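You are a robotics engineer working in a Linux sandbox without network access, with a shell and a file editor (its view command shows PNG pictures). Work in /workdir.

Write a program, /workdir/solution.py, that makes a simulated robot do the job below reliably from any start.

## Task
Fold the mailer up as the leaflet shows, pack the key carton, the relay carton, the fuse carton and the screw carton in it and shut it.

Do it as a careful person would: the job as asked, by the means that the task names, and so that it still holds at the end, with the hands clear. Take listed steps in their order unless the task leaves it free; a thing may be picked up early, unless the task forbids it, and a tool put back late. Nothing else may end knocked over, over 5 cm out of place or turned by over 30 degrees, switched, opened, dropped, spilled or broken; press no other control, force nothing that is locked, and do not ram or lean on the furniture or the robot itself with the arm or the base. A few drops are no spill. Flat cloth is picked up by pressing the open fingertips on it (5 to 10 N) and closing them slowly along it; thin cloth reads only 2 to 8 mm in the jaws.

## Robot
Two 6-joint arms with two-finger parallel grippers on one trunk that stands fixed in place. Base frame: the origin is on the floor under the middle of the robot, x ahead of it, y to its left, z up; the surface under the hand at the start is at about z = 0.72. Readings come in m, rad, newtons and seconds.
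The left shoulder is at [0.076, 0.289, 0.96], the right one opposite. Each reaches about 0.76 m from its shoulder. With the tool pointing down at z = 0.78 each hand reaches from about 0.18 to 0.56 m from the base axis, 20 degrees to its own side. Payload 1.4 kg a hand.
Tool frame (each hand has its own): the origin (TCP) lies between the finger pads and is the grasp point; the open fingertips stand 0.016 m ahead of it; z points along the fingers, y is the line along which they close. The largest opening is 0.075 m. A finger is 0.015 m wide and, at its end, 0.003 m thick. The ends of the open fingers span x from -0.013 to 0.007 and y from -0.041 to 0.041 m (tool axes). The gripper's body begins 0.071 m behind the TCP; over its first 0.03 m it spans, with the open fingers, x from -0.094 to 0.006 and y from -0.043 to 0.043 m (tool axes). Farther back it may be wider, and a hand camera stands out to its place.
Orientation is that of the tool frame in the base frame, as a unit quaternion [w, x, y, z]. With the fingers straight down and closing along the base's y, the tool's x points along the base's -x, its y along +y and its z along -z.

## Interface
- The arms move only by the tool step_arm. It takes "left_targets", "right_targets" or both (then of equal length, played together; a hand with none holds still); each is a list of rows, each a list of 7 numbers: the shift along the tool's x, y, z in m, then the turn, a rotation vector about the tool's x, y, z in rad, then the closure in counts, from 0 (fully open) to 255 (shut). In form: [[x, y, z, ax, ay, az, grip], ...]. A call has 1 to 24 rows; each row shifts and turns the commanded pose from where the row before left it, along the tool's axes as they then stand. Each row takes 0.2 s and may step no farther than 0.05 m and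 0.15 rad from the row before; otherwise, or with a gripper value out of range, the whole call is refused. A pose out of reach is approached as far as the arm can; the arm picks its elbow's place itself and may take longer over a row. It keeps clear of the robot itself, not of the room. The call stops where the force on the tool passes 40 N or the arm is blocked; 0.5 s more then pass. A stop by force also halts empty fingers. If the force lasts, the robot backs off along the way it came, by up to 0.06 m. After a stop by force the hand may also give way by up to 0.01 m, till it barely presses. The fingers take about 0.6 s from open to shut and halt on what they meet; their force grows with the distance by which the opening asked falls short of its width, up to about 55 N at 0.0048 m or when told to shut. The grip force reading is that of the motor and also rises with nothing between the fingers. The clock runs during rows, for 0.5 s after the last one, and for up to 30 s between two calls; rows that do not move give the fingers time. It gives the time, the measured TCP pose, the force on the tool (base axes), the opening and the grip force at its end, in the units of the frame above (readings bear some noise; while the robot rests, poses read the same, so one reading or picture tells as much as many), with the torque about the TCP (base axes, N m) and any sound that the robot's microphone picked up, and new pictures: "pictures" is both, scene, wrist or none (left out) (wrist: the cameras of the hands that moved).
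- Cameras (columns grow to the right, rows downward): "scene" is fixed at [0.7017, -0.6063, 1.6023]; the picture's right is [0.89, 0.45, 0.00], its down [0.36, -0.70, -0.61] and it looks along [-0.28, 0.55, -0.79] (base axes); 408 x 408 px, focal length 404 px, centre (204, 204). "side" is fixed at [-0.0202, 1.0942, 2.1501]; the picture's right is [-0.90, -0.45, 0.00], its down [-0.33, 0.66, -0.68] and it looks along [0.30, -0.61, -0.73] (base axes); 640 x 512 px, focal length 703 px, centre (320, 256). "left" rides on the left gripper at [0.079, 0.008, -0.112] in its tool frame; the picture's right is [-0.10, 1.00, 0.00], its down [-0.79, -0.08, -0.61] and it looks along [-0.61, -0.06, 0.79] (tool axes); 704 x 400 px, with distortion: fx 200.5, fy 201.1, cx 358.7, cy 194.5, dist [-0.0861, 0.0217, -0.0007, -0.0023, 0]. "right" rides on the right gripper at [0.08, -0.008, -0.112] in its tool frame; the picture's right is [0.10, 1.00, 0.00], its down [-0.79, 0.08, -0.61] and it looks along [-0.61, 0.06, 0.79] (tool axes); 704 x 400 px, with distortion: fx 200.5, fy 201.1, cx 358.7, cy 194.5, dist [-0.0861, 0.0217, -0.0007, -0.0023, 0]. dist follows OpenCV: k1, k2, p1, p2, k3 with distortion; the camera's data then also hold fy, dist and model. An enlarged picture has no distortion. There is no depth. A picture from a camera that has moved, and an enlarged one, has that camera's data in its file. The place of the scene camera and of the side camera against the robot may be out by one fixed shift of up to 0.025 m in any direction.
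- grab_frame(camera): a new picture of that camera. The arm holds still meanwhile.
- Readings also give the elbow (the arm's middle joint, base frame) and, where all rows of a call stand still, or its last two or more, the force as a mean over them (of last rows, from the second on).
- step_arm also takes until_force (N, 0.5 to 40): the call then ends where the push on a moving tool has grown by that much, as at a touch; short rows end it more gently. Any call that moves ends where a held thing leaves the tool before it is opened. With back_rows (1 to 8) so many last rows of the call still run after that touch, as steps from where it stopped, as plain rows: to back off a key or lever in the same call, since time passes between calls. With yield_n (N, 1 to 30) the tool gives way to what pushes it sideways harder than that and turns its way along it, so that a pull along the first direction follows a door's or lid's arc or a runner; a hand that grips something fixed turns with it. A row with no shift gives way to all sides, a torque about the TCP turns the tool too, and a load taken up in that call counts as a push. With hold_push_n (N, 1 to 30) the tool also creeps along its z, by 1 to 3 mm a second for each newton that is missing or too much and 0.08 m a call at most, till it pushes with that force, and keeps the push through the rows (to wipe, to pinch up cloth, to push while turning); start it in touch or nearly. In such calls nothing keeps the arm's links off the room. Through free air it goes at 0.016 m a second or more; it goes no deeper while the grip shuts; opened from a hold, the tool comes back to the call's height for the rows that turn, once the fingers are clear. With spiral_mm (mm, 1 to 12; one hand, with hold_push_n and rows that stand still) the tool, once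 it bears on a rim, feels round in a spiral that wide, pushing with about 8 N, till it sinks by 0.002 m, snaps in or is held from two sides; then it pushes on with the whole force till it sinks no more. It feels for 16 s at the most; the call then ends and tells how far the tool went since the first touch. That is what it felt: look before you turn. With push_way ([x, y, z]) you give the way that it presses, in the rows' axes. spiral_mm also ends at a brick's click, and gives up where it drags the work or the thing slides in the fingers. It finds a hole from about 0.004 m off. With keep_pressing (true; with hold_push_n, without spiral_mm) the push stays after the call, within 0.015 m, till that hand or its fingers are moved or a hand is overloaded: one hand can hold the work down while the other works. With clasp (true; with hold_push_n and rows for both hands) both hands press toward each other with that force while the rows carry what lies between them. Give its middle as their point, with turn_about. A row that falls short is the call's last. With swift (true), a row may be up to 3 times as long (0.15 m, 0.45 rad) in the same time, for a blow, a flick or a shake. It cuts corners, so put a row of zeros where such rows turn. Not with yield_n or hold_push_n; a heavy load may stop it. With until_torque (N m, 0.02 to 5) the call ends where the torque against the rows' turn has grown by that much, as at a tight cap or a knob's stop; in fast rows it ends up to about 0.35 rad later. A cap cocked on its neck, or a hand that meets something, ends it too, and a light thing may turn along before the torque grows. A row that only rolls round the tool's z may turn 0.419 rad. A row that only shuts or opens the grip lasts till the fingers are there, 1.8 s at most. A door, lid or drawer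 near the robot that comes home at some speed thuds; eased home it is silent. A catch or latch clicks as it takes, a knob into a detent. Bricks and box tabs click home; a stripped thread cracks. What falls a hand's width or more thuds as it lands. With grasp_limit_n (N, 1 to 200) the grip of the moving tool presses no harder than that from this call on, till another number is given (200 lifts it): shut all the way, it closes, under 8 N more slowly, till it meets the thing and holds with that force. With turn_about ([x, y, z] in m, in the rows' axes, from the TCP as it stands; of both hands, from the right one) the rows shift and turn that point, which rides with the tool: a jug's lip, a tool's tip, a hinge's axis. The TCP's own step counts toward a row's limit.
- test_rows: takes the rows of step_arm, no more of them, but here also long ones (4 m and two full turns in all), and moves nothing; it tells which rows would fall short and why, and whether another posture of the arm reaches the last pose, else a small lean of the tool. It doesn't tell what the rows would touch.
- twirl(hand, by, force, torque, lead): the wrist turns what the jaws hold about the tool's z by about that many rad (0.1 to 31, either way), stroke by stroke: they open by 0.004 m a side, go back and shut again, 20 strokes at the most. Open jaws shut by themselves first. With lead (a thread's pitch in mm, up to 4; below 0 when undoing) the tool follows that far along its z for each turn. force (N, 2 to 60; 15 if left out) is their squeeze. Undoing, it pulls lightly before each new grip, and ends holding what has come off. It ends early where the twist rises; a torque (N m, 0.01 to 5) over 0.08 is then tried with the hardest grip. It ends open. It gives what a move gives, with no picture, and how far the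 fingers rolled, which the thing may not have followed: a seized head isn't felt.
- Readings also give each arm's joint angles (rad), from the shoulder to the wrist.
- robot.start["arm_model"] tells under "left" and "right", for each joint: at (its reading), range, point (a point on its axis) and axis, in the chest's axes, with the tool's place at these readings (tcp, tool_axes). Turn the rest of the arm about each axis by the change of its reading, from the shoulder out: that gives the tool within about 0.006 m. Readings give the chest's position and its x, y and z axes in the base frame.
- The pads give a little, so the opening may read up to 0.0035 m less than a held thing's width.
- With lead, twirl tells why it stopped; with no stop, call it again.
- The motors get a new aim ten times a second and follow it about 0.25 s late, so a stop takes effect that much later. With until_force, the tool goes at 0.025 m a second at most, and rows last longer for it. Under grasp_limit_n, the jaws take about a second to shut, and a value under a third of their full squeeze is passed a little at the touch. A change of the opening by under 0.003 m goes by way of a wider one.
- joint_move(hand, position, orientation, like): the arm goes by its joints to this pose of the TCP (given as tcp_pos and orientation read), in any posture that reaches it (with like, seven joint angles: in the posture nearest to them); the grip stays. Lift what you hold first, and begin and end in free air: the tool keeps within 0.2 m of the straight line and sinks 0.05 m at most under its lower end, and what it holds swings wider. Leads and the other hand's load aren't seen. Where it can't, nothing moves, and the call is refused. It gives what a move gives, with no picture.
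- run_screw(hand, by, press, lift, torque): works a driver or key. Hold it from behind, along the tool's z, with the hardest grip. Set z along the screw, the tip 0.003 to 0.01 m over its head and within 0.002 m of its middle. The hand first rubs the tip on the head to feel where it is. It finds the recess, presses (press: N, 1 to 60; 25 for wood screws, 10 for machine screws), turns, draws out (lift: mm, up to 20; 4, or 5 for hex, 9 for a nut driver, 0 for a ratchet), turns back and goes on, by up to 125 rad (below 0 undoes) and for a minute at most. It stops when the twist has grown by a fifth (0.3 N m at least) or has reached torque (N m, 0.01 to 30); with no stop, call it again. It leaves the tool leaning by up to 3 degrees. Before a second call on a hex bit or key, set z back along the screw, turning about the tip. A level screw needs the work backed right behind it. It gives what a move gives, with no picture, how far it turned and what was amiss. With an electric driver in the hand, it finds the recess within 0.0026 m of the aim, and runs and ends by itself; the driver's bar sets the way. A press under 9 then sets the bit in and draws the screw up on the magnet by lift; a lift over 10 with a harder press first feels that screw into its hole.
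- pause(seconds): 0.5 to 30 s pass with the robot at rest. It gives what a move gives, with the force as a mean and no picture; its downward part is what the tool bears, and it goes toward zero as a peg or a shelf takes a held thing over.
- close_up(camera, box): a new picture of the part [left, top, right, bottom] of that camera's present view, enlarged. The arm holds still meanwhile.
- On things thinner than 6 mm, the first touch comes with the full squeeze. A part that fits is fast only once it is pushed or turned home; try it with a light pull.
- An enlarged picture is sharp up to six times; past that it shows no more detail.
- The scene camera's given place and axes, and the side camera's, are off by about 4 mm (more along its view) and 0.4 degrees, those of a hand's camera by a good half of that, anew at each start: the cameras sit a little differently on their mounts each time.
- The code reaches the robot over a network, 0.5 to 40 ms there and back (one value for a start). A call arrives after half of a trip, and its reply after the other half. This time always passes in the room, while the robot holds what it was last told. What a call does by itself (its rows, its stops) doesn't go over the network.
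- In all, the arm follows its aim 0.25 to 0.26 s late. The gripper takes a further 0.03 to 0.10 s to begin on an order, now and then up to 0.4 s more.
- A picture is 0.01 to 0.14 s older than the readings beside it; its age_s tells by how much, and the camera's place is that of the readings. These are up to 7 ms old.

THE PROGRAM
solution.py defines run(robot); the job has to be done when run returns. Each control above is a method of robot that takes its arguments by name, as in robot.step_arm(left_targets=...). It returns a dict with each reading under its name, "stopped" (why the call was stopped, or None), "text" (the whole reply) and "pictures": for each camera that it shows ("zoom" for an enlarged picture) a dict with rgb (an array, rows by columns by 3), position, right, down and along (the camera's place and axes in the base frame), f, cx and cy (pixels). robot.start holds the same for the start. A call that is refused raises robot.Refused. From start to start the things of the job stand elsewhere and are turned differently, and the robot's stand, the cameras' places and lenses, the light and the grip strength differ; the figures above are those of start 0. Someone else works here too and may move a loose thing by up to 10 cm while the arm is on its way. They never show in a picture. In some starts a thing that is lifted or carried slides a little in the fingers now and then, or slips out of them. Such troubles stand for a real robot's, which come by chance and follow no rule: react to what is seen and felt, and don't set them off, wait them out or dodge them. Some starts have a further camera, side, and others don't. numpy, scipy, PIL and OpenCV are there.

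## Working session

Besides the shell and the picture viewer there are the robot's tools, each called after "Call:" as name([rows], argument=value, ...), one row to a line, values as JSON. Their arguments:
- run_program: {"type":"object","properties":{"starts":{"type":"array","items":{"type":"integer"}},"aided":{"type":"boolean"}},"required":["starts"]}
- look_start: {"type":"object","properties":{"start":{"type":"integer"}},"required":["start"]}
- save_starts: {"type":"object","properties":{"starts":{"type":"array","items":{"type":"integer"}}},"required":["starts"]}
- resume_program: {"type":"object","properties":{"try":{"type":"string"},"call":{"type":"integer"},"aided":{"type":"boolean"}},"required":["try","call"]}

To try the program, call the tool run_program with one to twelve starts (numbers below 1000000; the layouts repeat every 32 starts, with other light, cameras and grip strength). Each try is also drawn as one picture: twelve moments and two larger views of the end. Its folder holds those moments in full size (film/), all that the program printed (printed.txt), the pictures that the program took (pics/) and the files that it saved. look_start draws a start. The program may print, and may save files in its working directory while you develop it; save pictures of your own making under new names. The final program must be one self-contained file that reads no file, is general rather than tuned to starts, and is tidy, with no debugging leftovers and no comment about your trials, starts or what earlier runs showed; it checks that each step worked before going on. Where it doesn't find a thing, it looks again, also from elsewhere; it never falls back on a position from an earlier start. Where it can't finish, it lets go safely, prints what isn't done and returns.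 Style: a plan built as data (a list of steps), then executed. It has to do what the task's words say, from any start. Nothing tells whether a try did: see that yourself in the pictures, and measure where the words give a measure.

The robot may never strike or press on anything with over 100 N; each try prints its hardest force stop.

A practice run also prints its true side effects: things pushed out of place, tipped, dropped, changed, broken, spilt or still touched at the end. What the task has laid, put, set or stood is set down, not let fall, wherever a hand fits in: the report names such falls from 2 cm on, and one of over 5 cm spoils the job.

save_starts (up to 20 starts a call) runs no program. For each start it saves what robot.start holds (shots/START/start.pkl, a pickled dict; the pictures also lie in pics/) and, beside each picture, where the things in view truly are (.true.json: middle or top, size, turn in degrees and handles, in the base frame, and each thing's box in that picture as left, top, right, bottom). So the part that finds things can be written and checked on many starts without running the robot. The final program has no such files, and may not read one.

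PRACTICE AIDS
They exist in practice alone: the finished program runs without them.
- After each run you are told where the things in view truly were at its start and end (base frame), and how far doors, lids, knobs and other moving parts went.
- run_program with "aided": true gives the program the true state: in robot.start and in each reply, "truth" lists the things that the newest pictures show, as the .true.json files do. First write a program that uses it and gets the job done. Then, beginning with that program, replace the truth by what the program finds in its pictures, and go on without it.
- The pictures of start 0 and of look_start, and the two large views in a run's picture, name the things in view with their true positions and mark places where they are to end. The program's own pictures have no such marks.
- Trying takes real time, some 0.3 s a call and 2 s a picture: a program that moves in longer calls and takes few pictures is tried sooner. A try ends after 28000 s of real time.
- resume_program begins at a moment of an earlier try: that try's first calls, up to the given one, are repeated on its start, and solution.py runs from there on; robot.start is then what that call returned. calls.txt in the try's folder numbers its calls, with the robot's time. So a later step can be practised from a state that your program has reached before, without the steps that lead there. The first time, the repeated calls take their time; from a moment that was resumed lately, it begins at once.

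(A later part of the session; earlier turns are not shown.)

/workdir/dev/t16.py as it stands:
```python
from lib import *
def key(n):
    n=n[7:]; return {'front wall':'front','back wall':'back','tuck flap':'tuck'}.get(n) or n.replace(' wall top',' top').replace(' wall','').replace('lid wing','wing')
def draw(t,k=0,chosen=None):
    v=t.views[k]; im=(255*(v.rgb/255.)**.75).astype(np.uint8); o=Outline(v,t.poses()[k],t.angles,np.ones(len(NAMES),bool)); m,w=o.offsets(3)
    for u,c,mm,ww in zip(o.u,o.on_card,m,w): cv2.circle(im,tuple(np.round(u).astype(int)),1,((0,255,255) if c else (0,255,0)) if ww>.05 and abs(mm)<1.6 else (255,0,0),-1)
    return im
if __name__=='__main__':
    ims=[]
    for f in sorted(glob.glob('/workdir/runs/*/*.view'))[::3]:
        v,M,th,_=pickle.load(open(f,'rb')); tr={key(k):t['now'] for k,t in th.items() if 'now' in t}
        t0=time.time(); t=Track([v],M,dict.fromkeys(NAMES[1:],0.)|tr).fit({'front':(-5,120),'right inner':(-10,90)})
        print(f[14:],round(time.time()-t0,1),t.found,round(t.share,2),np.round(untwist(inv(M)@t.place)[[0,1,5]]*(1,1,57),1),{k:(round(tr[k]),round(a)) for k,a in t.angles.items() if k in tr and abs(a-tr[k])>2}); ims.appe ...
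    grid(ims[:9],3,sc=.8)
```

```bash
cd /workdir; cat src/p2_arm.py; cat src/p8c_fold.py
```

```text
# ---------------------------------------------------------------- arms

JOINTS = [0, 1, 3, 4, 5, 6]
STIFFNESS = np.array([80, 80, 80, 10, 10, 10]) * 1e3      # N mm / rad
FLEX = np.array([.5, .5, 4, 4, 4, 4]) * 1e-6              # rad / N mm, beyond the encoders
DRAG = np.array([4, 13, 8, 6, 8, 6]) * 1e-3               # rad by which friction holds a joint back
SHOULDER_TORQUE = 9600                                    # N mm; with more, the arm counts as blocked
MOST_BIAS = np.array([.03, .03, .03, .12, .1, .05])
LINK_MASS = np.array([1.3, 1, .45, .4, .65])
SHOULDER = np.array([60, 300])                            # the left arm's upright axis
OPEN = 75.0
TIP = np.array([1., 0, 16])


def read_pose(reply, hand):
    w, x, y, z = reply[hand + '_orientation']
    return frame(np.array(reply[hand + '_tcp_pos']) * 1e3, Rotation.from_quat([x, y, z, w]).as_matrix())


class Arm:
    """One arm: its kinematics, what calibration adds to them, and the command that it holds."""

    def __init__(self, start, hand):
        model, chest = start['arm_model'][hand], np.array(start['chest position'])
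        self.hand, self.side = hand, 1 if hand == 'right' else -1
        self.at, self.range = np.array(model['at'])[JOINTS], np.array(model['range'])[JOINTS]
        self.points, self.axes = (np.array(model['point'])[JOINTS] + chest) * 1e3, unit(np.array(model['axis'])[JOINTS])
        self.home = frame((np.array(model['tcp']) + chest) * 1e3, Rotation.from_matrix(np.array(model['tool_axes']).T).as_matrix())
        self.skew = [np.cross(np.eye(3), a) for a in self.axes]
        self.nominal_mount = frame((79.5, -7.75 * self.side, -111.3),
                                   Rotation.from_euler('xyz', (-37.74, 0, 90 - 5.585 * self.side), degrees=True).as_matrix())
        self.mount, self.offset, self.gain = self.nominal_mount, np.zeros(6), np.zeros(6)
        self.way, self.opening, self.tip, self.adrift = np.zeros(6), OPEN, TIP, False
        self.read(start)
        self.restart(start)

    def read(self, reply):
        self.q = np.array(reply[self.hand + '_joint angles'])[JOINTS]
        self.gap = reply[self.hand + '_finger_gap'] * 1e3
        self.force, self.torque = np.array(reply[self.hand + '_force']), np.array(reply[self.hand + '_torque']) * 1e3

    def restart(self, reply):
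        """Take up the command from where the arm stands."""
        self.sent, self.aim, self.goal = read_pose(reply, self.hand), self.pose(), self.q.copy()
        self.push, self.bias = np.zeros(3), np.zeros(6)

    def chain(self, q):
        R, p, axes, points = np.eye(3), np.zeros(3), [], []
        for d, axis, point, K in zip(q - self.at, self.axes, self.points, self.skew):
            axes.append(R @ axis)
            points.append(R @ point + p)
            R = R @ (np.eye(3) + np.sin(d) * K + (1 - np.cos(d)) * K @ K)
            p = points[-1] - R @ point
        return frame(p, R) @ self.home, np.array(axes), np.array(points)

    def jacobian(self, q):
        T, axes, points = self.chain(q)
        return T, np.vstack([np.cross(axes, T[:3, 3] - points).T, axes.T])

    def gravity(self, q):
        T, A, P = self.chain(q)
        centres = np.array([(P[1] + P[2]) / 2, (P[2] + P[3]) / 2, P[4], P[5], apply(T, (-40, 0, -80))])
        levers = np.array([np.zeros(3)] + [LINK_MASS[j - 1:] @ (centres[j - 1:] - P[j]) for j in range(1, 6)])
        return 9.81 * (A[:, 1] * levers[:, 0] - A[:, 0] * levers[:, 1])

    def error(self, q):
        """By how much the joints truly stand beyond the readings q."""
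        return self.offset + self.gain * (q - self.at) + FLEX * self.gravity(q)

    def pose(self):
        """Where the tool truly is."""
        load = self.jacobian(self.q)[1].T @ np.r_[self.force, self.torque] * (np.linalg.norm(self.force) > 6)
        return self.chain(self.q + self.error(self.q) + FLEX * load / 2)[0]

    def solve(self, T, q):
        """Readings at which the tool is truly at T, and the miss in mm."""
        q = q + self.error(q)
        for _ in range(40):
            A, J = self.jacobian(q)
            e = np.r_[T[:3, 3] - A[:3, 3], Rotation.from_matrix(T[:3, :3] @ A[:3, :3].T).as_rotvec() * 200]
            if np.abs(e).max() < .05:
                break
            J[3:] *= 200
            d = J.T @ np.linalg.solve(J @ J.T + 100 * np.eye(6), e)
            q = q + d * min(1, .5 / np.abs(d).max())
            q[2] = max(q[2], .3)
        return q - self.error(q - self.error(q)), np.abs(e).max()

    def room(self, q):
        """How far, in rad, the joints are from their stops and the elbow from straight."""
        return min((q - self.range[:, 0]).min(), (self.range[:, 1] - q).min(), q[2] - .4)

    def reach(self, T, elbow=np.pi):
        """The room at pose T; below 0 if it is out of reach or needs the elbow bent further than this."""
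        q, miss = self.solve(T, self.at)
        return self.room(q) if miss < 1 and q[2] < elbow else -1 - miss / 100

    def nearest(self, T):
        """Readings within the joints' ranges that put the tip where T has it, with the tool turned as nearly as can be."""
        def miss(q):
            A = inv(T) @ self.chain(q + self.error(q))[0]
            return np.r_[apply(A, self.tip) - self.tip, untwist(A)[3:] * 25]
        bounds = np.maximum(self.range[:, 0], (-9, -9, .4, -9, -9, -9)) + .05, self.range[:, 1] - .05
        return least_squares(miss, np.clip(self.goal, *bounds), bounds=bounds, max_nfev=20).x

    def legs(self, A, B):
        """The way between two poses of the tip, split in two where the wrist has far to roll."""
        if np.trace(A[:3, :3].T @ B[:3, :3]) > 0:
            return [(A, B)]
        q = self.solve(B @ frame(-self.tip), self.at)[0]
        middle = frame((A[:3, 3] + B[:3, 3]) / 2, self.chain((q + self.goal) / 2)[0][:3, :3])
        return [(A, middle), (middle, B)]

    def steer(self):
        """Lean the command against what keeps the tool off its aim."""
        lag = self.goal - self.solve(self.pose(), self.q)[0]
        self.bias = np.clip(self.bias + .7 * lag, -MOST_BIAS, MOST_BIAS)

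    def command(self, T, push):
        """The pose to send so that the soft joints bring the tool to T with its tip pushing so."""
        q, miss = self.solve(T, self.goal)
        q = q if miss < 1 and self.room(q) > .05 else self.nearest(T)
        self.way, self.goal = np.clip(self.way + (q - self.goal) / .002, -1, 1), q
        A, J = self.jacobian(q)
        torque = J.T @ np.r_[push, np.cross(A[:3, :3] @ self.tip, push)]
        torque *= min(1, SHOULDER_TORQUE / (abs(torque[1]) + 1))
        return self.chain(np.clip(q + self.way * DRAG + self.bias + torque * (1 / STIFFNESS + FLEX / 2), *(self.range + (.02, -.02)).T))[0]



# ---------------------------------------------------------------- steps: folding the box
# Card springs back to about half of its bend, so each panel is bent well beyond square.

WALLS = span('front', 55, 115) + span('back', 55, 115)
FLOOR_HOLD = (65, -27), stance(0, 17, 86)
BACK_HOLD = (55, -15), stance(22, 5, 20)
DIPS = (3.7, 4.8, 2.8)


def with_ears(wall):
    return span(wall, 0, 125) + span(f'left {wall} ear', -70, 30) + span(f'right {wall} ear', -70, 30)


def pinch_up(job, spot, outward, R, tip_x, pivot, roll, press, grip):
    """Lift a flat panel's edge: one fingertip stands at `spot`, the other dips to the bench and catches the edge, and the hand rolls."""
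    def rolled(angle):
        return turn((-sin(outward), cos(outward), 0), angle) @ R
    way = np.array([cos(outward), sin(outward), 0])
    p, push, finger = np.array([*spot, 2]) - 1.5 * way, (0, 0, -press) - 6 * way, -np.sign(R[:, 1] @ way)
    job.go(RIGHT, to(p + (0, 0, 33), rolled(DIPS[job.failures % len(DIPS)]), opening=OPEN, tip=(tip_x, 39 * finger, 16)), wait=2)
    place = job.see_closely(RIGHT)
    job.go(RIGHT, [to(p + (0, 0, 7), speed=10), to(p + (0, 0, .5), push=(0, 0, -1), speed=3), to(push=(0, 0, -5)),
                   to(p, push=(0, 0, -12)), to(push=push)], place=place, wait=2)
    job.go(RIGHT, to(push=push, opening=0), place=place, grasp_limit_n=grip)
    job.go(RIGHT, [to(p, rolled(-2.5), push, tip=(tip_x, pivot * finger, 16))], place=place, spin=.01)
    job.go(RIGHT, to(p, rolled(roll), push), place=place, spin=.12, wait=2)
    caught = job.arm(RIGHT).gap > 45
    job.go(RIGHT, to(p + (0, 0, 1), push=(0, 0, -10), opening=OPEN), place=place, wait=3, grasp_limit_n=200)
    job.go(RIGHT, [to(p + (0, 0, 18) + 3 * way, speed=12), to(p + (0, 0, 58), R)], place=place)
    if not caught:
        raise Trouble('the edge slipped from the fingers')


def bend_home(job, pressing):
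    """Press a wall down till the fingertip is low enough."""
    for _ in range(6):
        job.go(RIGHT, pressing, speed=4, wait=4)
        if job.tip(RIGHT)[2] < 24:
            break
        pressing = pressing[-1:]
    job.relax(RIGHT)


def fold_front(job):
    def arc(angle, force=3.5, inward=0, way=None):
        way = angle if way is None else way
        y, z = (2 - 63 * cos(angle), 63 * sin(angle) - 12) if angle <= 90 else (
            -54 * cos(angle) - 2 * sin(angle), 1.4 + 54 * sin(angle) - 2 * cos(angle))
        return to((60, y - 61.5, z), push=(0, force * sin(way) + inward * cos(angle), force * cos(way) - inward * sin(angle)))
    if job.angles['front'] > 72:
        return
    if job.angles['front'] < 9:
        job.release()
        job.go(RIGHT, to((40, -50, 100), stance(0, 0, 180), tip=TIP, opening=OPEN))
        pinch_up(job, (40, -50), -90, stance(0, 0, 180), tip_x=1, pivot=35, roll=-35, press=20, grip=11)
    job.hold(RIGHT, [to((60, -134, 60), stance(0, 12, 180), tip=(1, 37.5, 16), opening=OPEN), to((60, -134, 40))], (65, 25), leaning(32, 165, 90))
    job.go(RIGHT, to((60, -130, 4), speed=8))
    job.go(RIGHT, [arc(15, 0, 5), arc(25, 3, 4), arc(35, 3, 3), arc(45, 3.5, 2), arc(55), arc(65)], speed=5)
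    job.steer(RIGHT, [arc(80, 4), arc(92, 4.2), arc(105, 4.5), arc(116, 5), arc(126, 5), arc(134, 5.5, 0, 136)], speed=8)
    bend_home(job, [arc(146, 14, 0, 160), arc(155, 27, 0, 170)])
    job.go(RIGHT, [arc(angle, 0) for angle in (158, 140, 120, 100, 85)] + [to((60, -85, 49)), to((60, -90, 110))], speed=12)
    job.rest()
    job.see(with_ears('front'))
    job.expect('front', 72, 108)


def see_back(job):
    """With the floor held down, look at the back wall and the lid from the side."""
    job.hold(RIGHT, [to((230, 60, 130), stance(35, 10, 90), opening=0, tip=TIP), to((240, 130, 120), stance(40, 10, 90))], *BACK_HOLD)
    job.see(with_ears('back') + span('right wing', -5, 50))


def start_back(job):
    """Lift the edge of a wing, get a finger under it, and raise the lid and the back wall with it."""
    def hand(lean, heading, swing):
        return turn((1, 0, 0), swing) @ turn((0, 0, 1), heading) @ stance(lean)

    def under(angle, force):
        p, axes = on('back', (97, 190, -2), {'back': angle})
        return to(p, hand(55 + angle / 10, min(0, angle / 5 - 20), .55 * angle), axes[:, 2] * force)
    if job.angles['back'] > 18:
        return
    if job.angles['back'] < 5 and job.angles['right wing'] < 10:
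        job.release()
        job.go(RIGHT, to((120, 120, 110), leaning(25, 90, 90), opening=OPEN))
        pinch_up(job, (76, 197), 0, leaning(30, 90, 90), tip_x=6, pivot=36.5, roll=-26, press=18, grip=10)
    job.hold(RIGHT, to((175, 190, 70), hand(55, -20, 0), tip=(1, -39, 16), opening=OPEN), *BACK_HOLD)
    job.go(RIGHT, [to((165, 190, 30)), to((160, 190, 3), speed=6)], wait=2)
    job.go(RIGHT, to((97, 190, 3), push=(-1, 0, 0), speed=3))
    job.go(RIGHT, [under(angle, 1.5) for angle in (10, 20, 30, 45, 60, 72, 86)], speed=12)
    job.go(RIGHT, [under(angle, 0) for angle in (72, 60, 45, 35, 28)] + [to(on('back', (200, 190, -8), {'back': 28})[0])], speed=25)
    see_back(job)
    job.expect('back', 18, 115)


BACK_SWING = (  # wall angle, x, radius, depth, stance
    (5, 90, 140, 3, 58, 15, 80), (15, 90, 145, 3, 55, 21, 76), (35, 75, 145, 3, 55, 18, 78), (60, 75, 145, 3, 58, 4, 87),
    (80, 75, 140, 3, 50, -3, 95), (95, 75, 130, 4, 38, -3, 102), (110, 72, 105, 5, 30, 0, 105), (122, 70, 80, 5, 30, 0, 105),
    (133, 65, 56, 5, 30, 0, 105), (148, 65, 55, 4, 26, 0, 105), (162, 65, 55, 3, 22, 0, 105))


def fold_back(job):
    def behind(angle, force=0, way=None, out=0):
        (x, radius, depth, *lean), way = lookup(BACK_SWING, angle), angle if way is None else way
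        return to(on('back', (x + out, 61.5 + radius, -depth), {'back': angle})[0], stance(*lean),
                  (0, -force * sin(way), force * cos(way)), opening=0, tip=TIP)
    if 75 < job.angles['back'] < 105:
        return
    job.hold(RIGHT, [to((225, 170, 80), stance(50, 15, 80)), behind(7, out=90)], (180, -15), stance(28))
    job.go(RIGHT, [behind(angle, np.interp(angle, (30, 90), (0, 2))) for angle in (7, 15, 35, 50, 65, 80, 95)], speed=15)
    job.steer(RIGHT, [behind(110, 2.2, 112), behind(122, 3, 128), behind(128, 3.7, 136), behind(134, 5, 145)], speed=10)
    bend_home(job, [behind(146, 14, 162), behind(155, 27, 170)])
    job.go(RIGHT, [behind(angle) for angle in (158, 145, 133, 122, 110, 95, 80)] + [to((210, 95, 125), stance(45, 5))], speed=15)
    job.go(RIGHT, REST)
    job.rest()
    job.see(with_ears('back'))
    job.expect('back', 70, 105)


EAR_SWING = {  # ear angle, depth, stance
    'back': ((-60, 24, 40, 0, 75), (-45, 19, 40, 0, 75), (-15, 9, 40, 0, 75), (15, 5, 40, 3, 75), (45, 5, 40, 10, 72),
             (75, 5, 40, 20, 60), (105, 4, 40, 30, 50), (135, 3, 38, 37, 42), (170, 3, 30, 42, 28)),
    'front': ((-60, 8, 5, 15, 185), (-45, 6, 5, 15, 185), (-15, 6, 15, 15, 190), (15, 5, 30, 10, 190), (45, 5, 40, 10, 190),
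              (75, 5, 45, 10, 190), (105, 5, 45, 8, 190), (135, 6, 40, 0, 185), (170, 4, 30, -10, 180))}


def fold_ear(job, side, wall):
    def behind(angle, force=0, clear=0, **more):
        depth, *lean = lookup(EAR_SWING[wall], angle)
        p, axes = on(f'right {wall} ear', (145, 81.5 * rear, -depth - clear), {wall: 86 - 6 * (angle > 130) * (force > 0), f'right {wall} ear': angle})
        return to(p, stance(*lean), axes[:, 2] * force, opening=0, tip=TIP, **more)
    rear, name = 1 if wall == 'back' else -1, f'{hand_of(side)} {wall} ear'
    start = behind(-48, 0, 4, speed=6 if rear > 0 else 15)
    if rear > 0:
        ready = [to((215, 110, 70), stance(35, 10, 75), opening=0, tip=TIP), to((170, 135, 30)), to(start['p'] + (8, 12, 0), speed=12)]
    else:
        ready = [to((170, -30, 130), stance(20, 10, 140), opening=0, tip=TIP), to(start['p'] + (0, -4, 75), start['R'])]
    job.hold(side, ready + [start], (180, -15), stance(28))
    job.go(side, [behind(angle, 1.3) for angle in (*range(-35, 146, 20), 160, 174)], speed=8, wait=2)
    job.go(side, [behind(angle) for angle in (150, 125, 105, 85, 65)] + [to((160, 25 * rear, 50), speed=15), REST | dict(speed=25)], speed=12, wait=2)
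    job.angles[name] = 90
    job.see(WALLS + span(name, -60, 130))
    job.expect(name, 72, 115)


def take_front(job, side, x, z, force):
    """Grip the front wall from above."""
    job.release()
    y = -62 - z * cos(job.angles['front'])
    job.go(side, [to((x + 55, -55, 125), stance(0, 0, 145), opening=50, tip=TIP), to((x, y - 3, 95), stance(0, 0, 180)),
                  to((x, y, z), speed=20)], wait=2)
    job.go(side, to(opening=20), wait=2)
    if job.grip(side, force) < .8:
        raise Trouble('the front wall was missed')


def leave_front(job, side):
    job.go(side, to())
    job.open(side, 34)
    job.go(side, [to((*job.aim(side)[:2], 100), stance(0, 0, 180), speed=25), to((150, -50, 125), stance(10, 0, 135)), REST])


def square_front(job):
    """Grip the front wall and stand it upright."""
    if 86 < job.angles['front'] < 95:
        return
    take_front(job, LEFT, 40, 25, 15)
    job.go(LEFT, to((40, -63, 25), stance(0, -4, 180), (0, 0, -1)), wait=4)
    leave_front(job, LEFT)
    job.rest()
    job.see(WALLS)
    job.expect('front', 82, 97)


def square_back(job):
    """Grip a wing, stand the back wall upright by it and straighten the wing."""
    def wing(wall, angle, out=0, **more):
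        p = on('right wing', (108, 192, 1.4), {'back': wall, 'right wing': angle})[0]
        R = panel_frames({'back': max(wall, 85), 'right wing': angle})['right wing'][:3, :3] @ turn((1, 0, 0), -90) @ stance(25, 0, 0)
        return to(p - R[:, 2] * out, R, tip=TIP, **more)
    wall = job.angles['back']
    job.hold(RIGHT, to((210, 20, 170), stance(20, 0, 45), opening=OPEN, tip=TIP), *FLOOR_HOLD)
    job.go(RIGHT, [wing(wall, 5, 65), wing(wall, 5, speed=20)], wait=2)
    job.go(RIGHT, wing(wall, 5, opening=20), wait=2)
    job.grip(RIGHT, 15)
    job.go(RIGHT, wing(88, -20), spin=.06, speed=8, wait=4)
    job.go(RIGHT, wing(88, -2), spin=.06, wait=2)
    job.open(RIGHT, 50)
    job.go(RIGHT, [wing(88, -2, 80, speed=25), to((220, 0, 150), stance(25, 10, 60)), REST], wait=2)
    job.see(WALLS)
    job.expect('back', 82, 97)


def on_inner(outer, top, inner, radius, lean, force=0, drag=0, opening=0, depth=0, forward=25, face=0):
    """A waypoint for the shut fingers, or the one nearer to the box's middle, on the outside of the inner side wall."""
    p, axes = on('right inner', (173.2 + radius, -12, -depth), {'right outer': outer, 'right top': top, 'right inner': inner})
    return to(p, stance(lean, forward), axes[:, 2] * force + axes[:, 0] * drag, opening, (1, opening / 2 + face, 16))


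def flap_angles(job, side):
    return [job.angles[name] for name in flap_creases(hand_of(side))]


def under_flap(angle, radius, force=0, out=0, **more):
    """The shut fingers under a straight side flap that stands at this angle."""
    point = on_inner(angle, 6, 4, radius, np.interp(angle, (20, 90), (52, 25)), force, -.3 * force,
                     depth=max(3, (60 - radius) * sin(45 - angle)), forward=np.interp(angle, (20, 60), (15, 25)))
    return point | dict(p=np.maximum(point['p'] + (out, 0, 0), (0, -99, 8)), **more)


def start_side(job, side):
    """While the other hand tips the box by its front wall, get under a side flap and bend it up."""
    def tipping(lift, force):
        return to((68, -62, 34 + lift), stance(lift / 4, 0, 180), (0, 0, -force))
    if flap_angles(job, side)[0] < 18:
        take_front(job, -side, 68, 34, 200)
        job.go(side, [to((265, -12, 70), stance(45, 15), opening=0, tip=TIP), under_flap(0, 45, out=38, speed=15)], tipping(19, -1.5), speed=20, wait=2)
        job.go(side, under_flap(0, 45), speed=8)
        job.go(side, other=[tipping(0, 2), tipping(0, 12)], speed=4)
        job.go(side, [under_flap(angle, 45, 1) for angle in range(12, 81, 11)], speed=15)
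        job.go(side, [under_flap(angle, 45) for angle in (65, 50, 35, 25)] + [to((265, -12, 50)), to((255, -20, 125), stance(40, 10))], speed=20)
        leave_front(job, -side)
        job.rest()
        job.see(WALLS + flap_shapes(hand_of(side), most=20))
    job.expect(flap_creases(hand_of(side))[0], 18, 100)


def raise_side(job, side):
    """Stand the outer wall up, and push the inner wall over till it lies level."""
    outer = flap_angles(job, side)[0]
    job.hold(side, [to((260, -12, 125), stance(45, 15), opening=0, tip=TIP), under_flap(outer - 5, 22, out=75)], *FLOOR_HOLD)
    job.go(side, [under_flap(outer - 5, 22, speed=15)] + [under_flap(angle, 22, 1.5) for angle in np.linspace(outer + 5, 91, 5)], speed=12)
    job.steer(side, [on_inner(91, top, 15, 22, lean, force, opening=opening, face=2) for top, lean, opening, force in (
        (30, 25, 30, 3.5), (45, 24, 60, 4), (60, 22, 70, 4.5), (75, 20, 70, 4.5), (88, 18, 70, 4.5))], speed=5)
    job.steer(side, [rolling(15, 32, 3.5), rolling(18, 42, 3)], speed=6)


def stand_side(job, side):
    """Stand a side wall up again that has sprung back, and get the other finger over its inner wall."""
    def behind(angle, force=0, out=0):
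        p, axes = on('right outer', (158, -12, -out), {'right outer': angle})
        return to(p, stance(min(115 - angle, 68), 15), axes[:, 2] * force, OPEN, (1, -OPEN / 2, 16))
    outer = flap_angles(job, side)[0]
    job.hold(side, [to((230, -12, 70), stance(50, 15), opening=OPEN, tip=(1, -OPEN / 2, 16)), behind(outer, out=25)], *FLOOR_HOLD)
    job.go(side, [behind(angle, 2.5) for angle in np.linspace(outer, 91, 5)], speed=8)
    job.go(side, to((106, -12, 56), stance(30, 25), (-2.5, 0, 0), 60, (1, -30, 16)), wait=2)
    job.steer(side, [rolling(5, 48, 2), rolling(15, 50)], speed=6)


def rolling(angle, radius, force=2.5):
    """One finger presses the inner wall down while the other keeps the outer wall up."""
    lean = np.interp(angle, (14, 40), (15, 0))
    opening = np.clip((106.5 - on_inner(90, 90, angle, radius, lean)['p'][0]) / cos(lean), 8, OPEN)
    return on_inner(90, 90, angle, radius, lean, force, .5, opening)


def roll_side(job, side):
    job.steer(side, [rolling(25, 50), rolling(38, 50), rolling(50, 50)], speed=7)
    job.relax(side)
    job.go(side, [rolling(62, 50, 2), rolling(74, 50, 1)], speed=8)
    job.go(side, to((93, -12, 12), stance(0, 25), (0, 0, -1), tip=TIP), wait=2)


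def lock_side(job, side):
    """Squeeze both walls together till the tabs are over their slots; then, gripping lightly, push down till they click."""
    for force in (36, 200, 200, 200):
        job.grip(side, force)
        job.go(side, to((99, -12, 13)), wait=2)
        if job.arm(side).gap < 11:
            break
    if not 6.5 < job.arm(side).gap < 11:
        raise Trouble('the inner wall does not go home')
    for lean in (0, -3, -6):
        job.open(side, 12)
        job.go(side, to((99, -12, 22), stance(0, 25)), speed=5)
        job.open(side, 8)
        for force in (13, 19, 24):
            job.go(side, to(R=stance(lean, 25), push=(0, 0, -force)), wait=2)
            if job.clicks or job.tip(side)[2] < 10:
                break
        job.go(side, to((99, -12, job.tip(side)[2])))
        if job.clicks:
            break
    job.open(side, 35)
    job.go(side, [to((100, -25, 100), speed=20), to((130, -20, 120))])


def fold_side(job, side):
    outer, top, inner = flap_angles(job, side)
    if outer < 82:
        job.clicks = 0
        (raise_side if top + inner < 66 else stand_side)(job, side)
        roll_side(job, side)
        lock_side(job, side)
    elif not job.clicks:
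        job.hold(side, [to((130, -20, 120), stance(0, 25), opening=40, tip=TIP), to((99, -25, 90)), to((99, -12, 20), speed=12)], *FLOOR_HOLD)
        lock_side(job, side)
    job.rest()
    if not job.clicks:
        raise Trouble('the tabs did not click')
    job.angles.update(dict.fromkeys(flap_creases(hand_of(side)), 90))
    job.see(WALLS + span(f'{hand_of(side)} outer', 30, 100))
    job.expect(f'{hand_of(side)} outer', 82, 98)


def press_ridge(job, side):
    """Press on a side wall, so that its tabs go right home and its top lies level."""
    def ridge(x, z, force=0, **more):
        return to((x, -2, z), stance(0, 12, 35), (0, 0, -force), opening=0, tip=(3, 0, 16), **more)
    job.go(side, [to((110, -10, 110), stance(0, 15, 45), opening=0, tip=TIP), ridge(98, 90)])
    for x in (98, 95.5):
        job.go(side, [ridge(x, 74, speed=8), ridge(x, 67, 2, speed=3), ridge(x, 66, 18)], wait=3)
        job.go(side, [ridge(x, 67), ridge(x, 74)])
    job.go(side, ridge(98, 110))
    job.rest()
    job.see(WALLS)


def carry(job, spot, near=35):
    """Draw the mailer by its front wall to this spot, square to the robot."""
    goal = flat_frame(max(spot[0], job.bench.edge + 80), spot[1], -90)
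    for _ in range(3):
        if distance(job.place, goal) < near and job.place[0, 3] > goal[0, 3] - 15:
            return
        side = LEFT if job.place[1, 3] > -130 else RIGHT
        take_front(job, side, 68, 34, 200)
        job.go(side, to((68, -62, 36)))
        job.place = goal
        job.go(side, [to((68, -62, 36), stance(0, 0, 180)), to((68, -62, 33))], speed=12, spin=.05, wait=2, carrying=True)
        leave_front(job, side)
        job.rest()
        job.see(WALLS)
    raise Trouble('the mailer is not at the working place')
```

```bash
cd /workdir; cat src/p8d_shut.py; cat src/p8b_cartons.py; cat dev/over.py
```

```text
# ---------------------------------------------------------------- steps: shutting it

WING_PINCH = (54, 60, 121)


def on_wing(angle, force=0, depth=0, out=0, **more):
    """One finger behind the wing, the other behind the lid."""
    (p, axes), R = on('right wing', (134.4, 182.4, -depth), {'back': 90, 'right wing': angle}), stance(52, 0, 0)
    opening = (42 * sin(angle) + 14) * (angle > 0)
    return to(p - R[:, 2] * out, R, axes[:, 2] * force, opening, (1, -opening / 2, 16), **more)


def pinch_wing(job, side):
    """With the other hand holding the front wall, fold a wing in and squeeze it flat on the lid."""
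    carry(job, PACKING, 25)
    take_front(job, -side, 16, 34, 200)
    job.go(side, [to((230, 20, 150), stance(30, 0, 45), opening=0, tip=TIP), on_wing(0, 0, 22, 50), on_wing(0, 0, 22)], to(push=(0, 0, -20)), wait=2)
    job.steer(side, [on_wing(*point) for point in ((0, 0, 12), (15, 1.5, 8), (30, 2, 6), (50, 2.3, 4), (70, 2.5, 2), (90, 2.5))], speed=8)
    job.go(side, [on_wing(105, 2.5), on_wing(120, 2)], speed=8, wait=0)
    job.relax(side)
    job.go(side, [on_wing(135, 1), on_wing(150), on_wing(163)], speed=8, wait=2)
    job.go(side, to(WING_PINCH, tip=TIP))
    job.grip(side, 200)
    job.go(side, to(), wait=3)
    if not 4.5 < job.arm(side).gap < 12:
        raise Trouble('the wing is not between the fingers')


def leave_wing(job, side):
    job.go(side, [on_wing(angle) for angle in (150, 135, 120, 100, 80)] + [on_wing(75, out=70, speed=25)], speed=12)


def fold_wing(job, side):
    name = f'{hand_of(side)} wing'
    if 90 < job.angles[name] < 125:
        return
    pinch_wing(job, side)
    leave_wing(job, side)
    job.go(side, REST)
    leave_front(job, -side)
    job.rest()
    job.see(span('lid', -20, 25) + span(name, 0, 130))
    job.expect(name, 87, 125)


def caging(lid, squeeze=5, swing=2):
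    """One finger keeps the tuck flap bent while the other lies on the lid."""
    forward = max(0, lid - 32)
    slant, R = lid - forward, stance(np.interp(lid, (0, 40), (10, 0)), forward, 180)
    opening = 35 * (cos(slant + 22) + sin(slant + 22) * sin(slant) / cos(slant)) + 3
    p, axes = on('tuck', (35, 279.1, 0), {'back': 90, 'lid': lid, 'tuck': 112})
    return to(p, R, axes[:, 2] * squeeze - swing * np.array([0, cos(lid), sin(lid)]), opening, (1, opening / 2, 16))


def fold_tuck(job):
    """While the left hand keeps the lid by its wing, bend the tuck flap over and keep it so."""
    def behind(angle, radius, force=0, way=0):
        return to((30, 61.5 - radius * sin(angle), 182.6 + radius * cos(angle)), stance(*lookup(((0, 20, 12), (90, 10, 5)), angle), 180),
                  (0, -force * cos(way), -force * sin(way)), 54, (1, 27, 16))
    job.expect('lid', -20, 30)
    pinch_wing(job, LEFT)
    leave_front(job, RIGHT)
    job.go(RIGHT, [to((150, 0, 265), stance(20, 15, 150), opening=54, tip=TIP), behind(-12, 84), behind(-24, 48)], to(WING_PINCH), wait=2)
    angle, force, radius = -15, 4, 43
    for _ in range(18):
        job.go(RIGHT, behind(min(angle + 14, 106), radius, force, angle + 8), to(WING_PINCH, push=(0, force * cos(angle + 8), 0)), speed=8, wait=2)
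        ahead, above = 61.5 + 2 * (job.tip(LEFT)[1] - 60) - job.tip(RIGHT)[1], job.tip(RIGHT)[2] - 182.6
        last, angle = angle, np.degrees(np.arctan2(ahead, above))
        if angle > 102:
            break
        force, radius = min(force + (angle - last < 7), 9), np.clip(radius + .6 * (42 - np.hypot(ahead, above)), 36, 56)
    else:
        raise Trouble('the tuck flap does not bend')
    job.go(RIGHT, caging(0), to(WING_PINCH), speed=6, wait=2)
    leave_wing(job, LEFT)
    job.angles.update({'left wing': 103, 'tuck': 111})


def swing_lid(job):
    """With a left fingertip on the side wall, swing the lid down till the tuck flap is behind the front wall."""
    def pin(z, force=0, x=100, **more):
        return to((x, -25, z), stance(42, 0, 10), (0, 0, -force), opening=0, tip=(-4.7, 0, 16), **more)

    def polar(p):
        return np.hypot(p[1] - 61.5, p[2] - 62.9), np.degrees(np.arctan2(61.5 - p[1], p[2] - 62.9))
    job.go(LEFT, pin(100, x=150), wait=2)
    job.see(span('lid', -10, 30), LEFT)
    job.go(LEFT, [pin(80, speed=15), pin(72, speed=6)], wait=3)
    job.steer(LEFT, [pin(72)])
    job.go(LEFT, [pin(67, 2, speed=3), pin(66, 15)], wait=3)
    if job.tip(LEFT)[2] < 58:
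        raise Trouble('the fingertip slipped off the side wall')
    (radius, start), lid, squeeze, swing = polar(caging(0)['p']), 0, 4, 2
    for _ in range(22):
        job.go(RIGHT, caging(min(lid + 9, 70), squeeze, swing), speed=5, wait=2)
        reach, angle = polar(job.tip(RIGHT))
        gain, lid = angle - start - lid, angle - start
        if lid > 68:
            return
        squeeze = np.clip(squeeze + .25 * (reach - radius), 1, 9)
        swing = np.clip(swing + .6 * (gain < min(5, 68 - lid + gain)) - .6 * (gain > 11), 0, 6)
    raise Trouble('the lid does not come down')


def press_lid(job):
    def on_lid(angle, force, forward=0, opening=OPEN, **more):
        p, axes = on('lid', (35, 206, 0), {'back': 90, 'lid': angle})
        return to(p, stance(0, forward, 180), axes[:, 2] * force, opening, (1, -opening / 2, 16), **more)
    job.go(RIGHT, [on_lid(71, 3, 22, 48), on_lid(72, 4, 8, 60), on_lid(74, 5, 0, 72)], speed=5, spin=.08, wait=2)
    job.relax(LEFT)
    job.go(LEFT, [to((100, -25, 68)), to((125, -25, 85), speed=10), REST])
    for force in (12, 20, 25):
        job.go(RIGHT, [on_lid(80, 6), on_lid(87, 7), on_lid(91, force)], speed=5, wait=3)
        job.go(RIGHT, [on_lid(88, 0), to((90, -20, 140), speed=12)], speed=5)
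        job.rest()
        job.angles.update({'lid': 90, 'tuck': 90, 'left wing': 100, 'right wing': 100})
        job.see(span('lid', 0, 95))
        if not 70 < job.angles['lid'] < 87:
            break
        job.go(RIGHT, [to((90, -20, 140), stance(0, 0, 180)), on_lid(55, 0), on_lid(72, 0, speed=8)])
    job.expect('lid', 86, 96)


# ---------------------------------------------------------------- steps: the cartons

GRASP_HEIGHT = 4
BERTHS = {'key': (0, 34, 20), 'relay': (-43, -14, 10), 'fuse': (7, -14, 10), 'screw': (50, -14, 10)}
ASIDE = to((380, 340, 160), leaning(0, 0, 135), tip=TIP)
WIDE = REST | dict(p=(285, -20, 125), opening=OPEN)
UPRIGHT = [frame((0, 0, GRASP_HEIGHT), leaning(0, 0, fin)) @ frame(-TIP) for fin in (0, 180)]
LEANING = [frame((0, 0, GRASP_HEIGHT + tilt / 10), leaning(tilt, fin + back, fin)) @ frame(-TIP)
           for tilt in (12, 24, 34) for fin in (0, 180, 90, 270) for back in (0, 180)]


def raised(T, z):
    """The tool's pose T drawn back along the fingers till it is z higher."""
    return T @ frame((0, 0, z / T[2, 2]))


def tool_to(T, **more):
    return to(apply(T, TIP), T[:3, :3], tip=TIP, **more)


def grasp_width(name, grasp):
    return np.abs(grasp[:2, 1]) @ CARTONS[name][:2]


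def side_of(T):
    return LEFT if T[1, 3] > 0 else RIGHT


def can_grasp(job, side, name, T, grasp):
    return grasp_width(name, grasp) < 55 and all(reachable(job.arm(side), raised(T @ grasp, z), elbow=2.3) for z in (0, 80))


def grasps_for(job, side, name, T, grasps):
    """The grasps by which this hand can take a carton at T, the handiest first."""
    return sorted((G for G in grasps if can_grasp(job, side, name, T, G)), key=lambda G: 10 * G[2, 2] - job.arm(side).reach(T @ G))


def see_carton(job, side, name, T, span=130):
    score, seen = sight_carton(job.look(hand_of(side))[0], name, T[:3, 3], span, T[2, 3])
    return aligned(seen, T) if score + .2 * (distance(aligned(seen, T), T) < 40) > LIKELY else None


def aligned(T, like):
    return T if abs(wrap(yaw_of(T) - yaw_of(like))) < 90 else T @ flat_frame(0, 0, 180, 0)


def pick(job, side, name, grasp):
    """Hover, look again, and take the carton if it still lies there. Tells whether it did."""
    hand, arm, T, width = hand_of(side), job.arm(side), job.cartons[name], grasp_width(name, grasp)
    job.move(np.eye(4), {hand: [tool_to(raised(T @ grasp, 80), opening=OPEN), tool_to(raised(T @ grasp, 60))]}, wait=2)
    seen = see_carton(job, side, name, T)
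    job.cartons[name] = locate(job, name) if seen is None else seen
    if seen is None or distance(job.cartons[name], T) > 45:
        return False
    goal = job.cartons[name] @ grasp
    job.move(np.eye(4), {hand: [tool_to(raised(goal, 30), speed=15, opening=min(width + 30, OPEN)), tool_to(goal, speed=7)]}, wait=2)
    if arm.pose()[2, 3] < goal[2, 3] + 6:
        job.move(np.eye(4), {hand: to(opening=0)}, wait=2, grasp_limit_n=20)
        if abs(arm.gap - width + 1.5) < 4:
            return True
    raise Trouble(f'the {name} carton was missed')


def lift(job, side, height):
    job.move(np.eye(4), {hand_of(side): tool_to(raised(job.arm(side).aim, height), speed=15)}, wait=0, carrying=True)


def holds(job, side, name, grasp):
    return job.arm(side).gap > grasp_width(name, grasp) - 6


def bring(job, side, name, grasp, over):
    job.move(np.eye(4), {hand_of(side): tool_to(over)}, speed=25, wait=2, carrying=True)
    if not holds(job, side, name, grasp):
        raise Trouble(f'the {name} carton slipped out')


def set_down(job, side, name, grasp, goal, height):
    """Carry the held carton to `goal` at this height, see how it sits in the fingers, set it down and let go."""
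    hand, arm = hand_of(side), job.arm(side)
    bring(job, side, name, grasp, raised(goal @ grasp, height))
    expected = arm.pose() @ inv(grasp)
    seen = see_carton(job, side, name, expected, 30)
    if seen is not None:
        shift = inv(expected) @ seen
        goal = goal @ frame((-shift[0, 3] * abs(grasp[1, 1]), -shift[1, 3] * abs(grasp[0, 1]), 0))
    job.cartons[name] = goal
    job.move(np.eye(4), {hand: [tool_to(raised(goal @ grasp, 15), speed=12), tool_to(goal @ grasp, speed=4)]}, wait=2, carrying=True)
    job.move(np.eye(4), {hand: to(opening=grasp_width(name, grasp) + 11)}, wait=2, grasp_limit_n=200)
    job.move(np.eye(4), {hand: tool_to(raised(arm.aim, max(height, 70)), speed=15)}, wait=2)


@contextmanager
def minding(job, side, name, grasp, way=()):
    """If carrying goes wrong, take the carton back along `way` to where it lay, or see where it has got to."""
    origin, arm = job.cartons[name], job.arm(side)
    try:
        yield
    except (Trouble, job.robot.Refused):
        job.halt()
        held, under = holds(job, side, name, grasp), arm.pose() @ inv(grasp)
        lift(job, side, max(BENCH + 90 - under[2, 3], 0))
        job.anchor()
        if held:
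            for pose in way:
                bring(job, side, name, grasp, pose)
            set_down(job, side, name, grasp, origin, 85)
        else:
            job.open(side, OPEN)
            under = flat_frame(*under[:2, 3], yaw_of(under))
            seen = see_carton(job, side, name, under, 200)
            job.cartons[name] = under if seen is None else seen
        raise


def overlaps(job, name, T, area):
    return (job.bench.stamp([rectangle(T, *CARTONS[name][:2])]) & area).any()


def parking_places(job, name, area, taker, grasps):
    """Free places outside the area, nearest first, from which the hand `taker` can take the carton by one of these grasps."""
    bench = job.bench
    others = bench.stamp([rectangle(T, *CARTONS[n][:2]) for n, T in job.cartons.items() if n != name], 30)
    blocked = cv2.dilate(bench.taken.astype(np.uint8), np.ones((11, 13))) | others | area | (bench.points[..., 0] < bench.edge + 20)
    spots = bench.points[::4, ::4][blocked[::4, ::4] == 0]
    spots = spots[(spots[:, 0] > 215) & (np.linalg.norm(spots - SHOULDER * (1, -taker), axis=1) < (480 if grasps is UPRIGHT else 560))]
    for p in spots[np.argsort(np.linalg.norm(spots - job.cartons[name][:2, 3], axis=1))]:
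        for T in (flat_frame(*p, yaw) for yaw in (0, 90, 45, 135)):
            if not overlaps(job, name, T, blocked) and all(
                    any(can_grasp(job, taker, name, flat_frame(p[0] + dx, p[1], yaw_of(T) + dyaw), G) for G in grasps)
                    for dx, dyaw in ((-15, -10), (-15, 10), (15, 0))):
                yield from (T, T @ flat_frame(0, 0, 180, 0))


def parkings(job, name, area):
    """Ways to move a carton out of the area: to where it is easy to take, else hard to take, else to the other hand."""
    T = job.cartons[name]
    for outside, other, grasps in ((area, 1, UPRIGHT), (area, 1, LEANING), (job.bench.stamp(footprint(job.place), 30), -1, UPRIGHT + LEANING)):
        for side in (side_of(T), -side_of(T)):
            handy = grasps_for(job, side, name, T, UPRIGHT + LEANING)[:3]
            for goal in parking_places(job, name, outside, side * other, grasps) if handy else ():
                yield from ((side, G, goal) for G in handy if can_grasp(job, side, name, goal, G))


def park(job, name, area):
    for _ in range(4):
        side, grasp, goal = next(parkings(job, name, area), (None,) * 3)
        if grasp is None:
            raise Trouble(f'the {name} carton cannot be moved aside')
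        job.go(-side, ASIDE, place=ROOM)
        if pick(job, side, name, grasp):
            with minding(job, side, name, grasp):
                lift(job, side, 32)
                set_down(job, side, name, grasp, goal, 32)
            seen = see_carton(job, side, name, goal)
            job.cartons[name] = locate(job, name) if seen is None else seen
            return
    raise Trouble(f'the {name} carton keeps moving')


def clear(job, name):
    """Move a carton aside if it lies where the blank or the hands will go."""
    area = working_area(job)
    for _ in range(4):
        if not overlaps(job, name, job.cartons[name], cv2.erode(area.astype(np.uint8), np.ones((5, 5)))):
            return
        park(job, name, area)
    raise Trouble(f'the {name} carton is still in the way')


def packed(job, name):
    corners = rectangle(inv(job.place) @ job.cartons[name], *CARTONS[name][:2])
    return (np.abs(corners[:, :2]) < (90, 62)).all()


def pack(job, name):
    """Take a carton from the bench and lay it in its berth, coming in from the side, ahead of the lid's wings."""
    x, y, tilt = BERTHS[name]
    for _ in range(5):
        job.go(RIGHT, WIDE, WIDE, job.near(), wait=2)
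        job.see(WALLS)
        if packed(job, name):
            return job.rest()
        side = side_of(job.cartons[name])
        grasp = next(iter(grasps_for(job, side, name, job.cartons[name], UPRIGHT)), None)
        if grasp is None:
            park(job, name, job.bench.stamp([round_box(job.place)], 30))
        elif pick(job, side, name, grasp):
            berth = frame((x, y, CARD + tilt / 5), stance(0, tilt, 180 * (x + 10 * side > 0)) @ grasp[:3, :3].T)
            beside = raised(job.place @ frame((285 * side - x, -10 - y, 0)) @ berth @ grasp, 85)
            with minding(job, side, name, grasp, [beside]):
                lift(job, side, 85)
                bring(job, side, name, grasp, beside)
                job.see(side=-side)
                set_down(job, side, name, grasp, job.place @ berth, 85)
            seen = see_carton(job, side, name, job.place @ frame((x, y, CARD)))
            job.cartons[name] = job.place @ berth if seen is None else seen
            job.go(side, to((210, -30, 110)))
    raise Trouble(f'the {name} carton is not in the mailer')
"""Dev overlay: logs, records views, saves states, resumes."""
import sys,os; sys.path.insert(0,'/workdir/dev')
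import lib
from lib import *
from t16 import key
import traceback
def where():
    f=sys._getframe(); o=[]
    while f:
        if '/src/p8' in f.f_code.co_filename: o.append(f'{f.f_code.co_name}:{f.f_lineno}')
        f=f.f_back
    return o[0] if o else '-'
def SH(n): return {'front':'F','back':'B','lid':'lid','tuck':'tuck'}.get(n) or ''.join(w[0] for w in n.split())
def tframe(t): return flat_frame(*np.array(t['centre'][:2])*1e3,t['yaw'],z=t['foot_top_z'][0]*1e3)
class Dev(Job):
    def __init__(s,robot,fix=True):
        s.robot=robot; s.full=open('full.txt','w'); s.out=open('log.txt','w'); s.tr=open('trace.txt','w'); s.step=0; s.r=robot.start
        if robot.start['t']>0:
            me=np.r_[robot.start['t']/50,robot.start['left_joint angles'],robot.start['right_joint angles']]
            c=[(round(np.abs(np.array(k)-me).max(),3),-int(f.split('/')[3][:3]),f) for f in glob.glob('/workdir/runs/*/s*.key') for k in [json.load(open(f))]]
            d,_,f=min(c); s.__dict__.update(pickle.load(open(f[:-3]+'st','rb'))); s.p('resumed',f[14:],d)
        else:
            s.calls=0; s.th={}; s.new={}; Job.__init__(s,robot); s.note(robot.start)
        s.fix=fix; s.line=''; s.failures=0
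        for a in s.arms.values(): a.adrift=getattr(a,'adrift',False)
    def p(s,*a): print(*a,file=s.out,flush=True); print('>>',*a,file=s.tr,flush=True)
    def note(s,r):
        s.full.write(f'#{s.calls} '+r['text']+'\n\n'); s.full.flush(); s.r=r
        if r.get('truth') and r.get('pictures'): s.new.update({t['name']:t for t in r['truth']}); s.th.update(s.new)
    def call(s,c,**k):
        if c=='step_arm': s.new={}
        try: r=Job.call(s,c,**k)
        except s.robot.Refused as e: s.p('  REFUSED',where(),str(e)[:200]); raise
        s.calls+=1; s.note(r)
        if 'left the tool' in (r.get('stopped') or ''): s.p(f'  #{s.calls} {where()} left the tool')
        if 'left_tcp_pos' in r: s.key=[r['t']/50,*r['left_joint angles'],*r['right_joint angles']]
        return r
    def move(s,place,paths,**k):
        try: Job.move(s,place,paths,**k)
        finally:
            M=np.eye(4) if s.place is None else s.place; o=f"#{s.calls} {s.r.get('t',0):.0f}s {where()} "
            for h in paths:
                a=s.arms[h]; t=apply(inv(M)@a.pose(),a.tip); o+=f"{h[0].upper()}{ints(t)} e{ints(t-apply(inv(M)@a.aim,a.tip))} F{ints(M[:3,:3].T@a.force)} "
                if a.room(a.goal)<.06: o+=f'!!room{a.goal} '
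                if abs(a.gap-a.opening)>1.5: o+=f"gap{a.gap:.1f} "
            extra=[l for l in s.r['text'].split('\n') if not l.startswith(('left_','right_','t:','chest','stopped','stops so')) and 'joints allow' not in l]
            if s.r.get('stopped'): o+='STOP '+s.r['stopped'][:150]
            if extra: o+=' | '+' '.join(extra)[:200]
            if any(f in SPY[0] for f in stack()) and not s.r.get('stopped'):
                r0=s.r; s.call('grab_frame',camera='scene'); o+=' {'+' '.join(f'{SH(n)}{t:.1f}' for n,t in s.truths().items() if n.split()[-1] in SPY[1] and abs(t)>2)+s.off()+'}'; s.r=r0
            print(o,file=s.tr,flush=True)
            if 'STOP' in o or '!!' in o or (extra and 'click' not in o): s.p('  '+o)
    def look(s,*c):
        V=Job.look(s,*c)
        for v in V: v.call=s.calls; v.th=dict(s.new)
        s.last=V; return V
    def dump(s,name,obj):
        def lean(v):
            w=object.__new__(View); w.__dict__.update(v.__dict__); w.image=None; w.arm=None; return w
        obj=dict(obj); obj['views']=[lean(v) for v in obj['views']]; pickle.dump(obj,open(f'{name}{s.calls:03d}.pk','wb'))
    def truths(s): return {key(k):t['now'] for k,t in s.new.items() if 'now' in t and k.startswith('mailer')}
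    def off(s):
        if 'mailer' not in s.new: return ''
        d=inv(tframe(s.new['mailer']))@s.place; return f" d{ints(d[:2,3])},{yaw_of(d):.1f}"+(f" tilt{s.new['mailer']['tilt']}" if s.new['mailer']['tilt'] else '')
    def see(s,loose=(),side=None):
        P,A,err=s.place,dict(s.angles),None; c0=s.calls
        try: Job.see(s,loose,side)
        except Trouble as e: err=e
        tr=s.truths(); d=inv(P)@s.place; s.dump('see',dict(views=s.last,place=P,angles=A,loose=loose,truth=tr,after=s.place,mailer=s.new.get('mailer')))
        o=f"  see#{s.calls} {TR[0].share:.2f}/{TR[0].found:.0f}{'+'*(s.calls-c0>2)} mv{ints(d[:2,3])},{yaw_of(d):.1f}{s.off()} "
        for n in creases_in(loose):
            o+=f"{SH(n)}{s.angles[n]:.0f}"+(f"({tr[n]:.0f})" if n in tr and abs(tr[n]-s.angles[n])>2 else '')+' '
            if n in tr and abs(tr[n]-s.angles[n])>6:
                o+='OVR ' if s.fix else 'BAD '
                if s.fix: s.angles[n]=tr[n]
        o+=' '.join(f"[{SH(n)}{t:.0f}]" for n,t in tr.items() if n not in creases_in(loose) and abs(t-s.angles[n])>6)
        s.p(o)
        if err: raise err
    def save(s):
        json.dump(s.key,open(f's{s.calls}.key','w'))
        pickle.dump({k:v for k,v in s.__dict__.items() if k not in('full','out','tr','robot','r','last')},open(f's{s.calls}.st','wb'))
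    def zoom(s,name,cam='scene',p=(0,0,30),half=70):
        c=s.cam; u=c.project(apply(inv(c.pose)@s.place,p)); r=s.call('close_up',camera=cam,box=[int(u[0]-half),int(u[1]-half),int(u[0]+half),int(u[1]+half)])
        cv2.imwrite(name+'.png',r['pictures']['zoom']['rgb'][:,:,::-1])
TR=[None]; SPY=[(),()]
_fit=Track.fit
def fit(t,loose): TR[0]=t; return _fit(t,loose)
Track.fit=fit
def cerr(job,name,T):
    t=job.new.get(name+' carton') or job.th.get(name+' carton')
    if T is None or t is None: return 'None' if T is None else ints(T[:2,3])
    return f"{ints(T[:2,3])} d{ints(T[:2,3]-np.array(t['centre'][:2])*1e3)},{wrap(yaw_of(T)-t['yaw']-90*(name in ('fuse','screw')),180):.0f}"+(f" tilt{t['tilt']}" if t['tilt'] else '')
_see_carton,_locate=lib.see_carton,lib.locate
def see_carton(job,side,name,T,*a):
    R=_see_carton(job,side,name,T,*a); job.dump('car',dict(views=job.last,name=name,T=T,a=a,R=R)); job.p(f'  {where()}#{job.calls} {name[0]} {cerr(job,name,R)}'); return R
def locate(job,name,views=()):
    if views and name=='key': job.dump('sur',dict(views=views,th=job.th,place=job.place))
    T=_locate(job,name,views); job.p(f'  locate {name[0]} {cerr(job,name,T)}')
    t=job.th.get(name+' carton')
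    if job.fix and t and np.linalg.norm(T[:2,3]-np.array(t['centre'][:2])*1e3)>35: job.p('  OVR'); return tframe(t)@flat_frame(0,0,90*(name in ('fuse','screw')),0)
    return T
lib.see_carton,lib.locate=see_carton,locate
def devrun(robot,last=99,fix=True,tries=3,skip=()):
    job=Dev(robot,fix); lib.TRIES=tries
    if not hasattr(job,'cam'): job.cam=View(robot.start['pictures']['scene']); job.cam.rgb=job.cam.image=None
    def wrapped(k,st):
        def act(job,*a):
            job.step=k; c=job.calls; t0=time.process_time()
            if k in skip: return
            if c: job.save()
            print(f'== {k} {st.title}',file=job.tr)
            try: st.action(job,*a)
            except (Trouble,robot.Refused) as e:
                job.p(f'{k} {st.action.__name__}{a} #{c}-{job.calls} FAIL {str(e)[:150]}')
                if job.place is not None: job.zoom(f'z{job.calls:03d}',half=90); job.p('   ',' '.join(f'{SH(n)}{t:.0f}' for n,t in job.truths().items() if abs(t)>2),job.off())
                raise
            if job.calls>c: job.p(f"{k} {st.action.__name__} #{c} {job.key[0]*50:.0f}s"+(job.off() if k==0 else '')+(f' cpu{time.process_time()-t0:.0f}' if time.process_time()-t0>8 else ''))
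            if st.action is plan_route: job.p(f'  edge{job.bench.edge:.0f} goal{ints(job.route[-1][:2,3])}')
        return st._replace(action=act)
    try: left=execute(job,[wrapped(k,st) for k,st in enumerate(PLAN[:last+1])],job.step)
    except Exception: job.p(traceback.format_exc()[-900:]); return job
    if not left and last<len(PLAN)-1: job.step=last+1; job.save()
    job.p('END',len(left),job.calls); return job
def stack():
    f=sys._getframe(); o=[]
    while f: o.append(f.f_code.co_name); f=f.f_back
    return o
```

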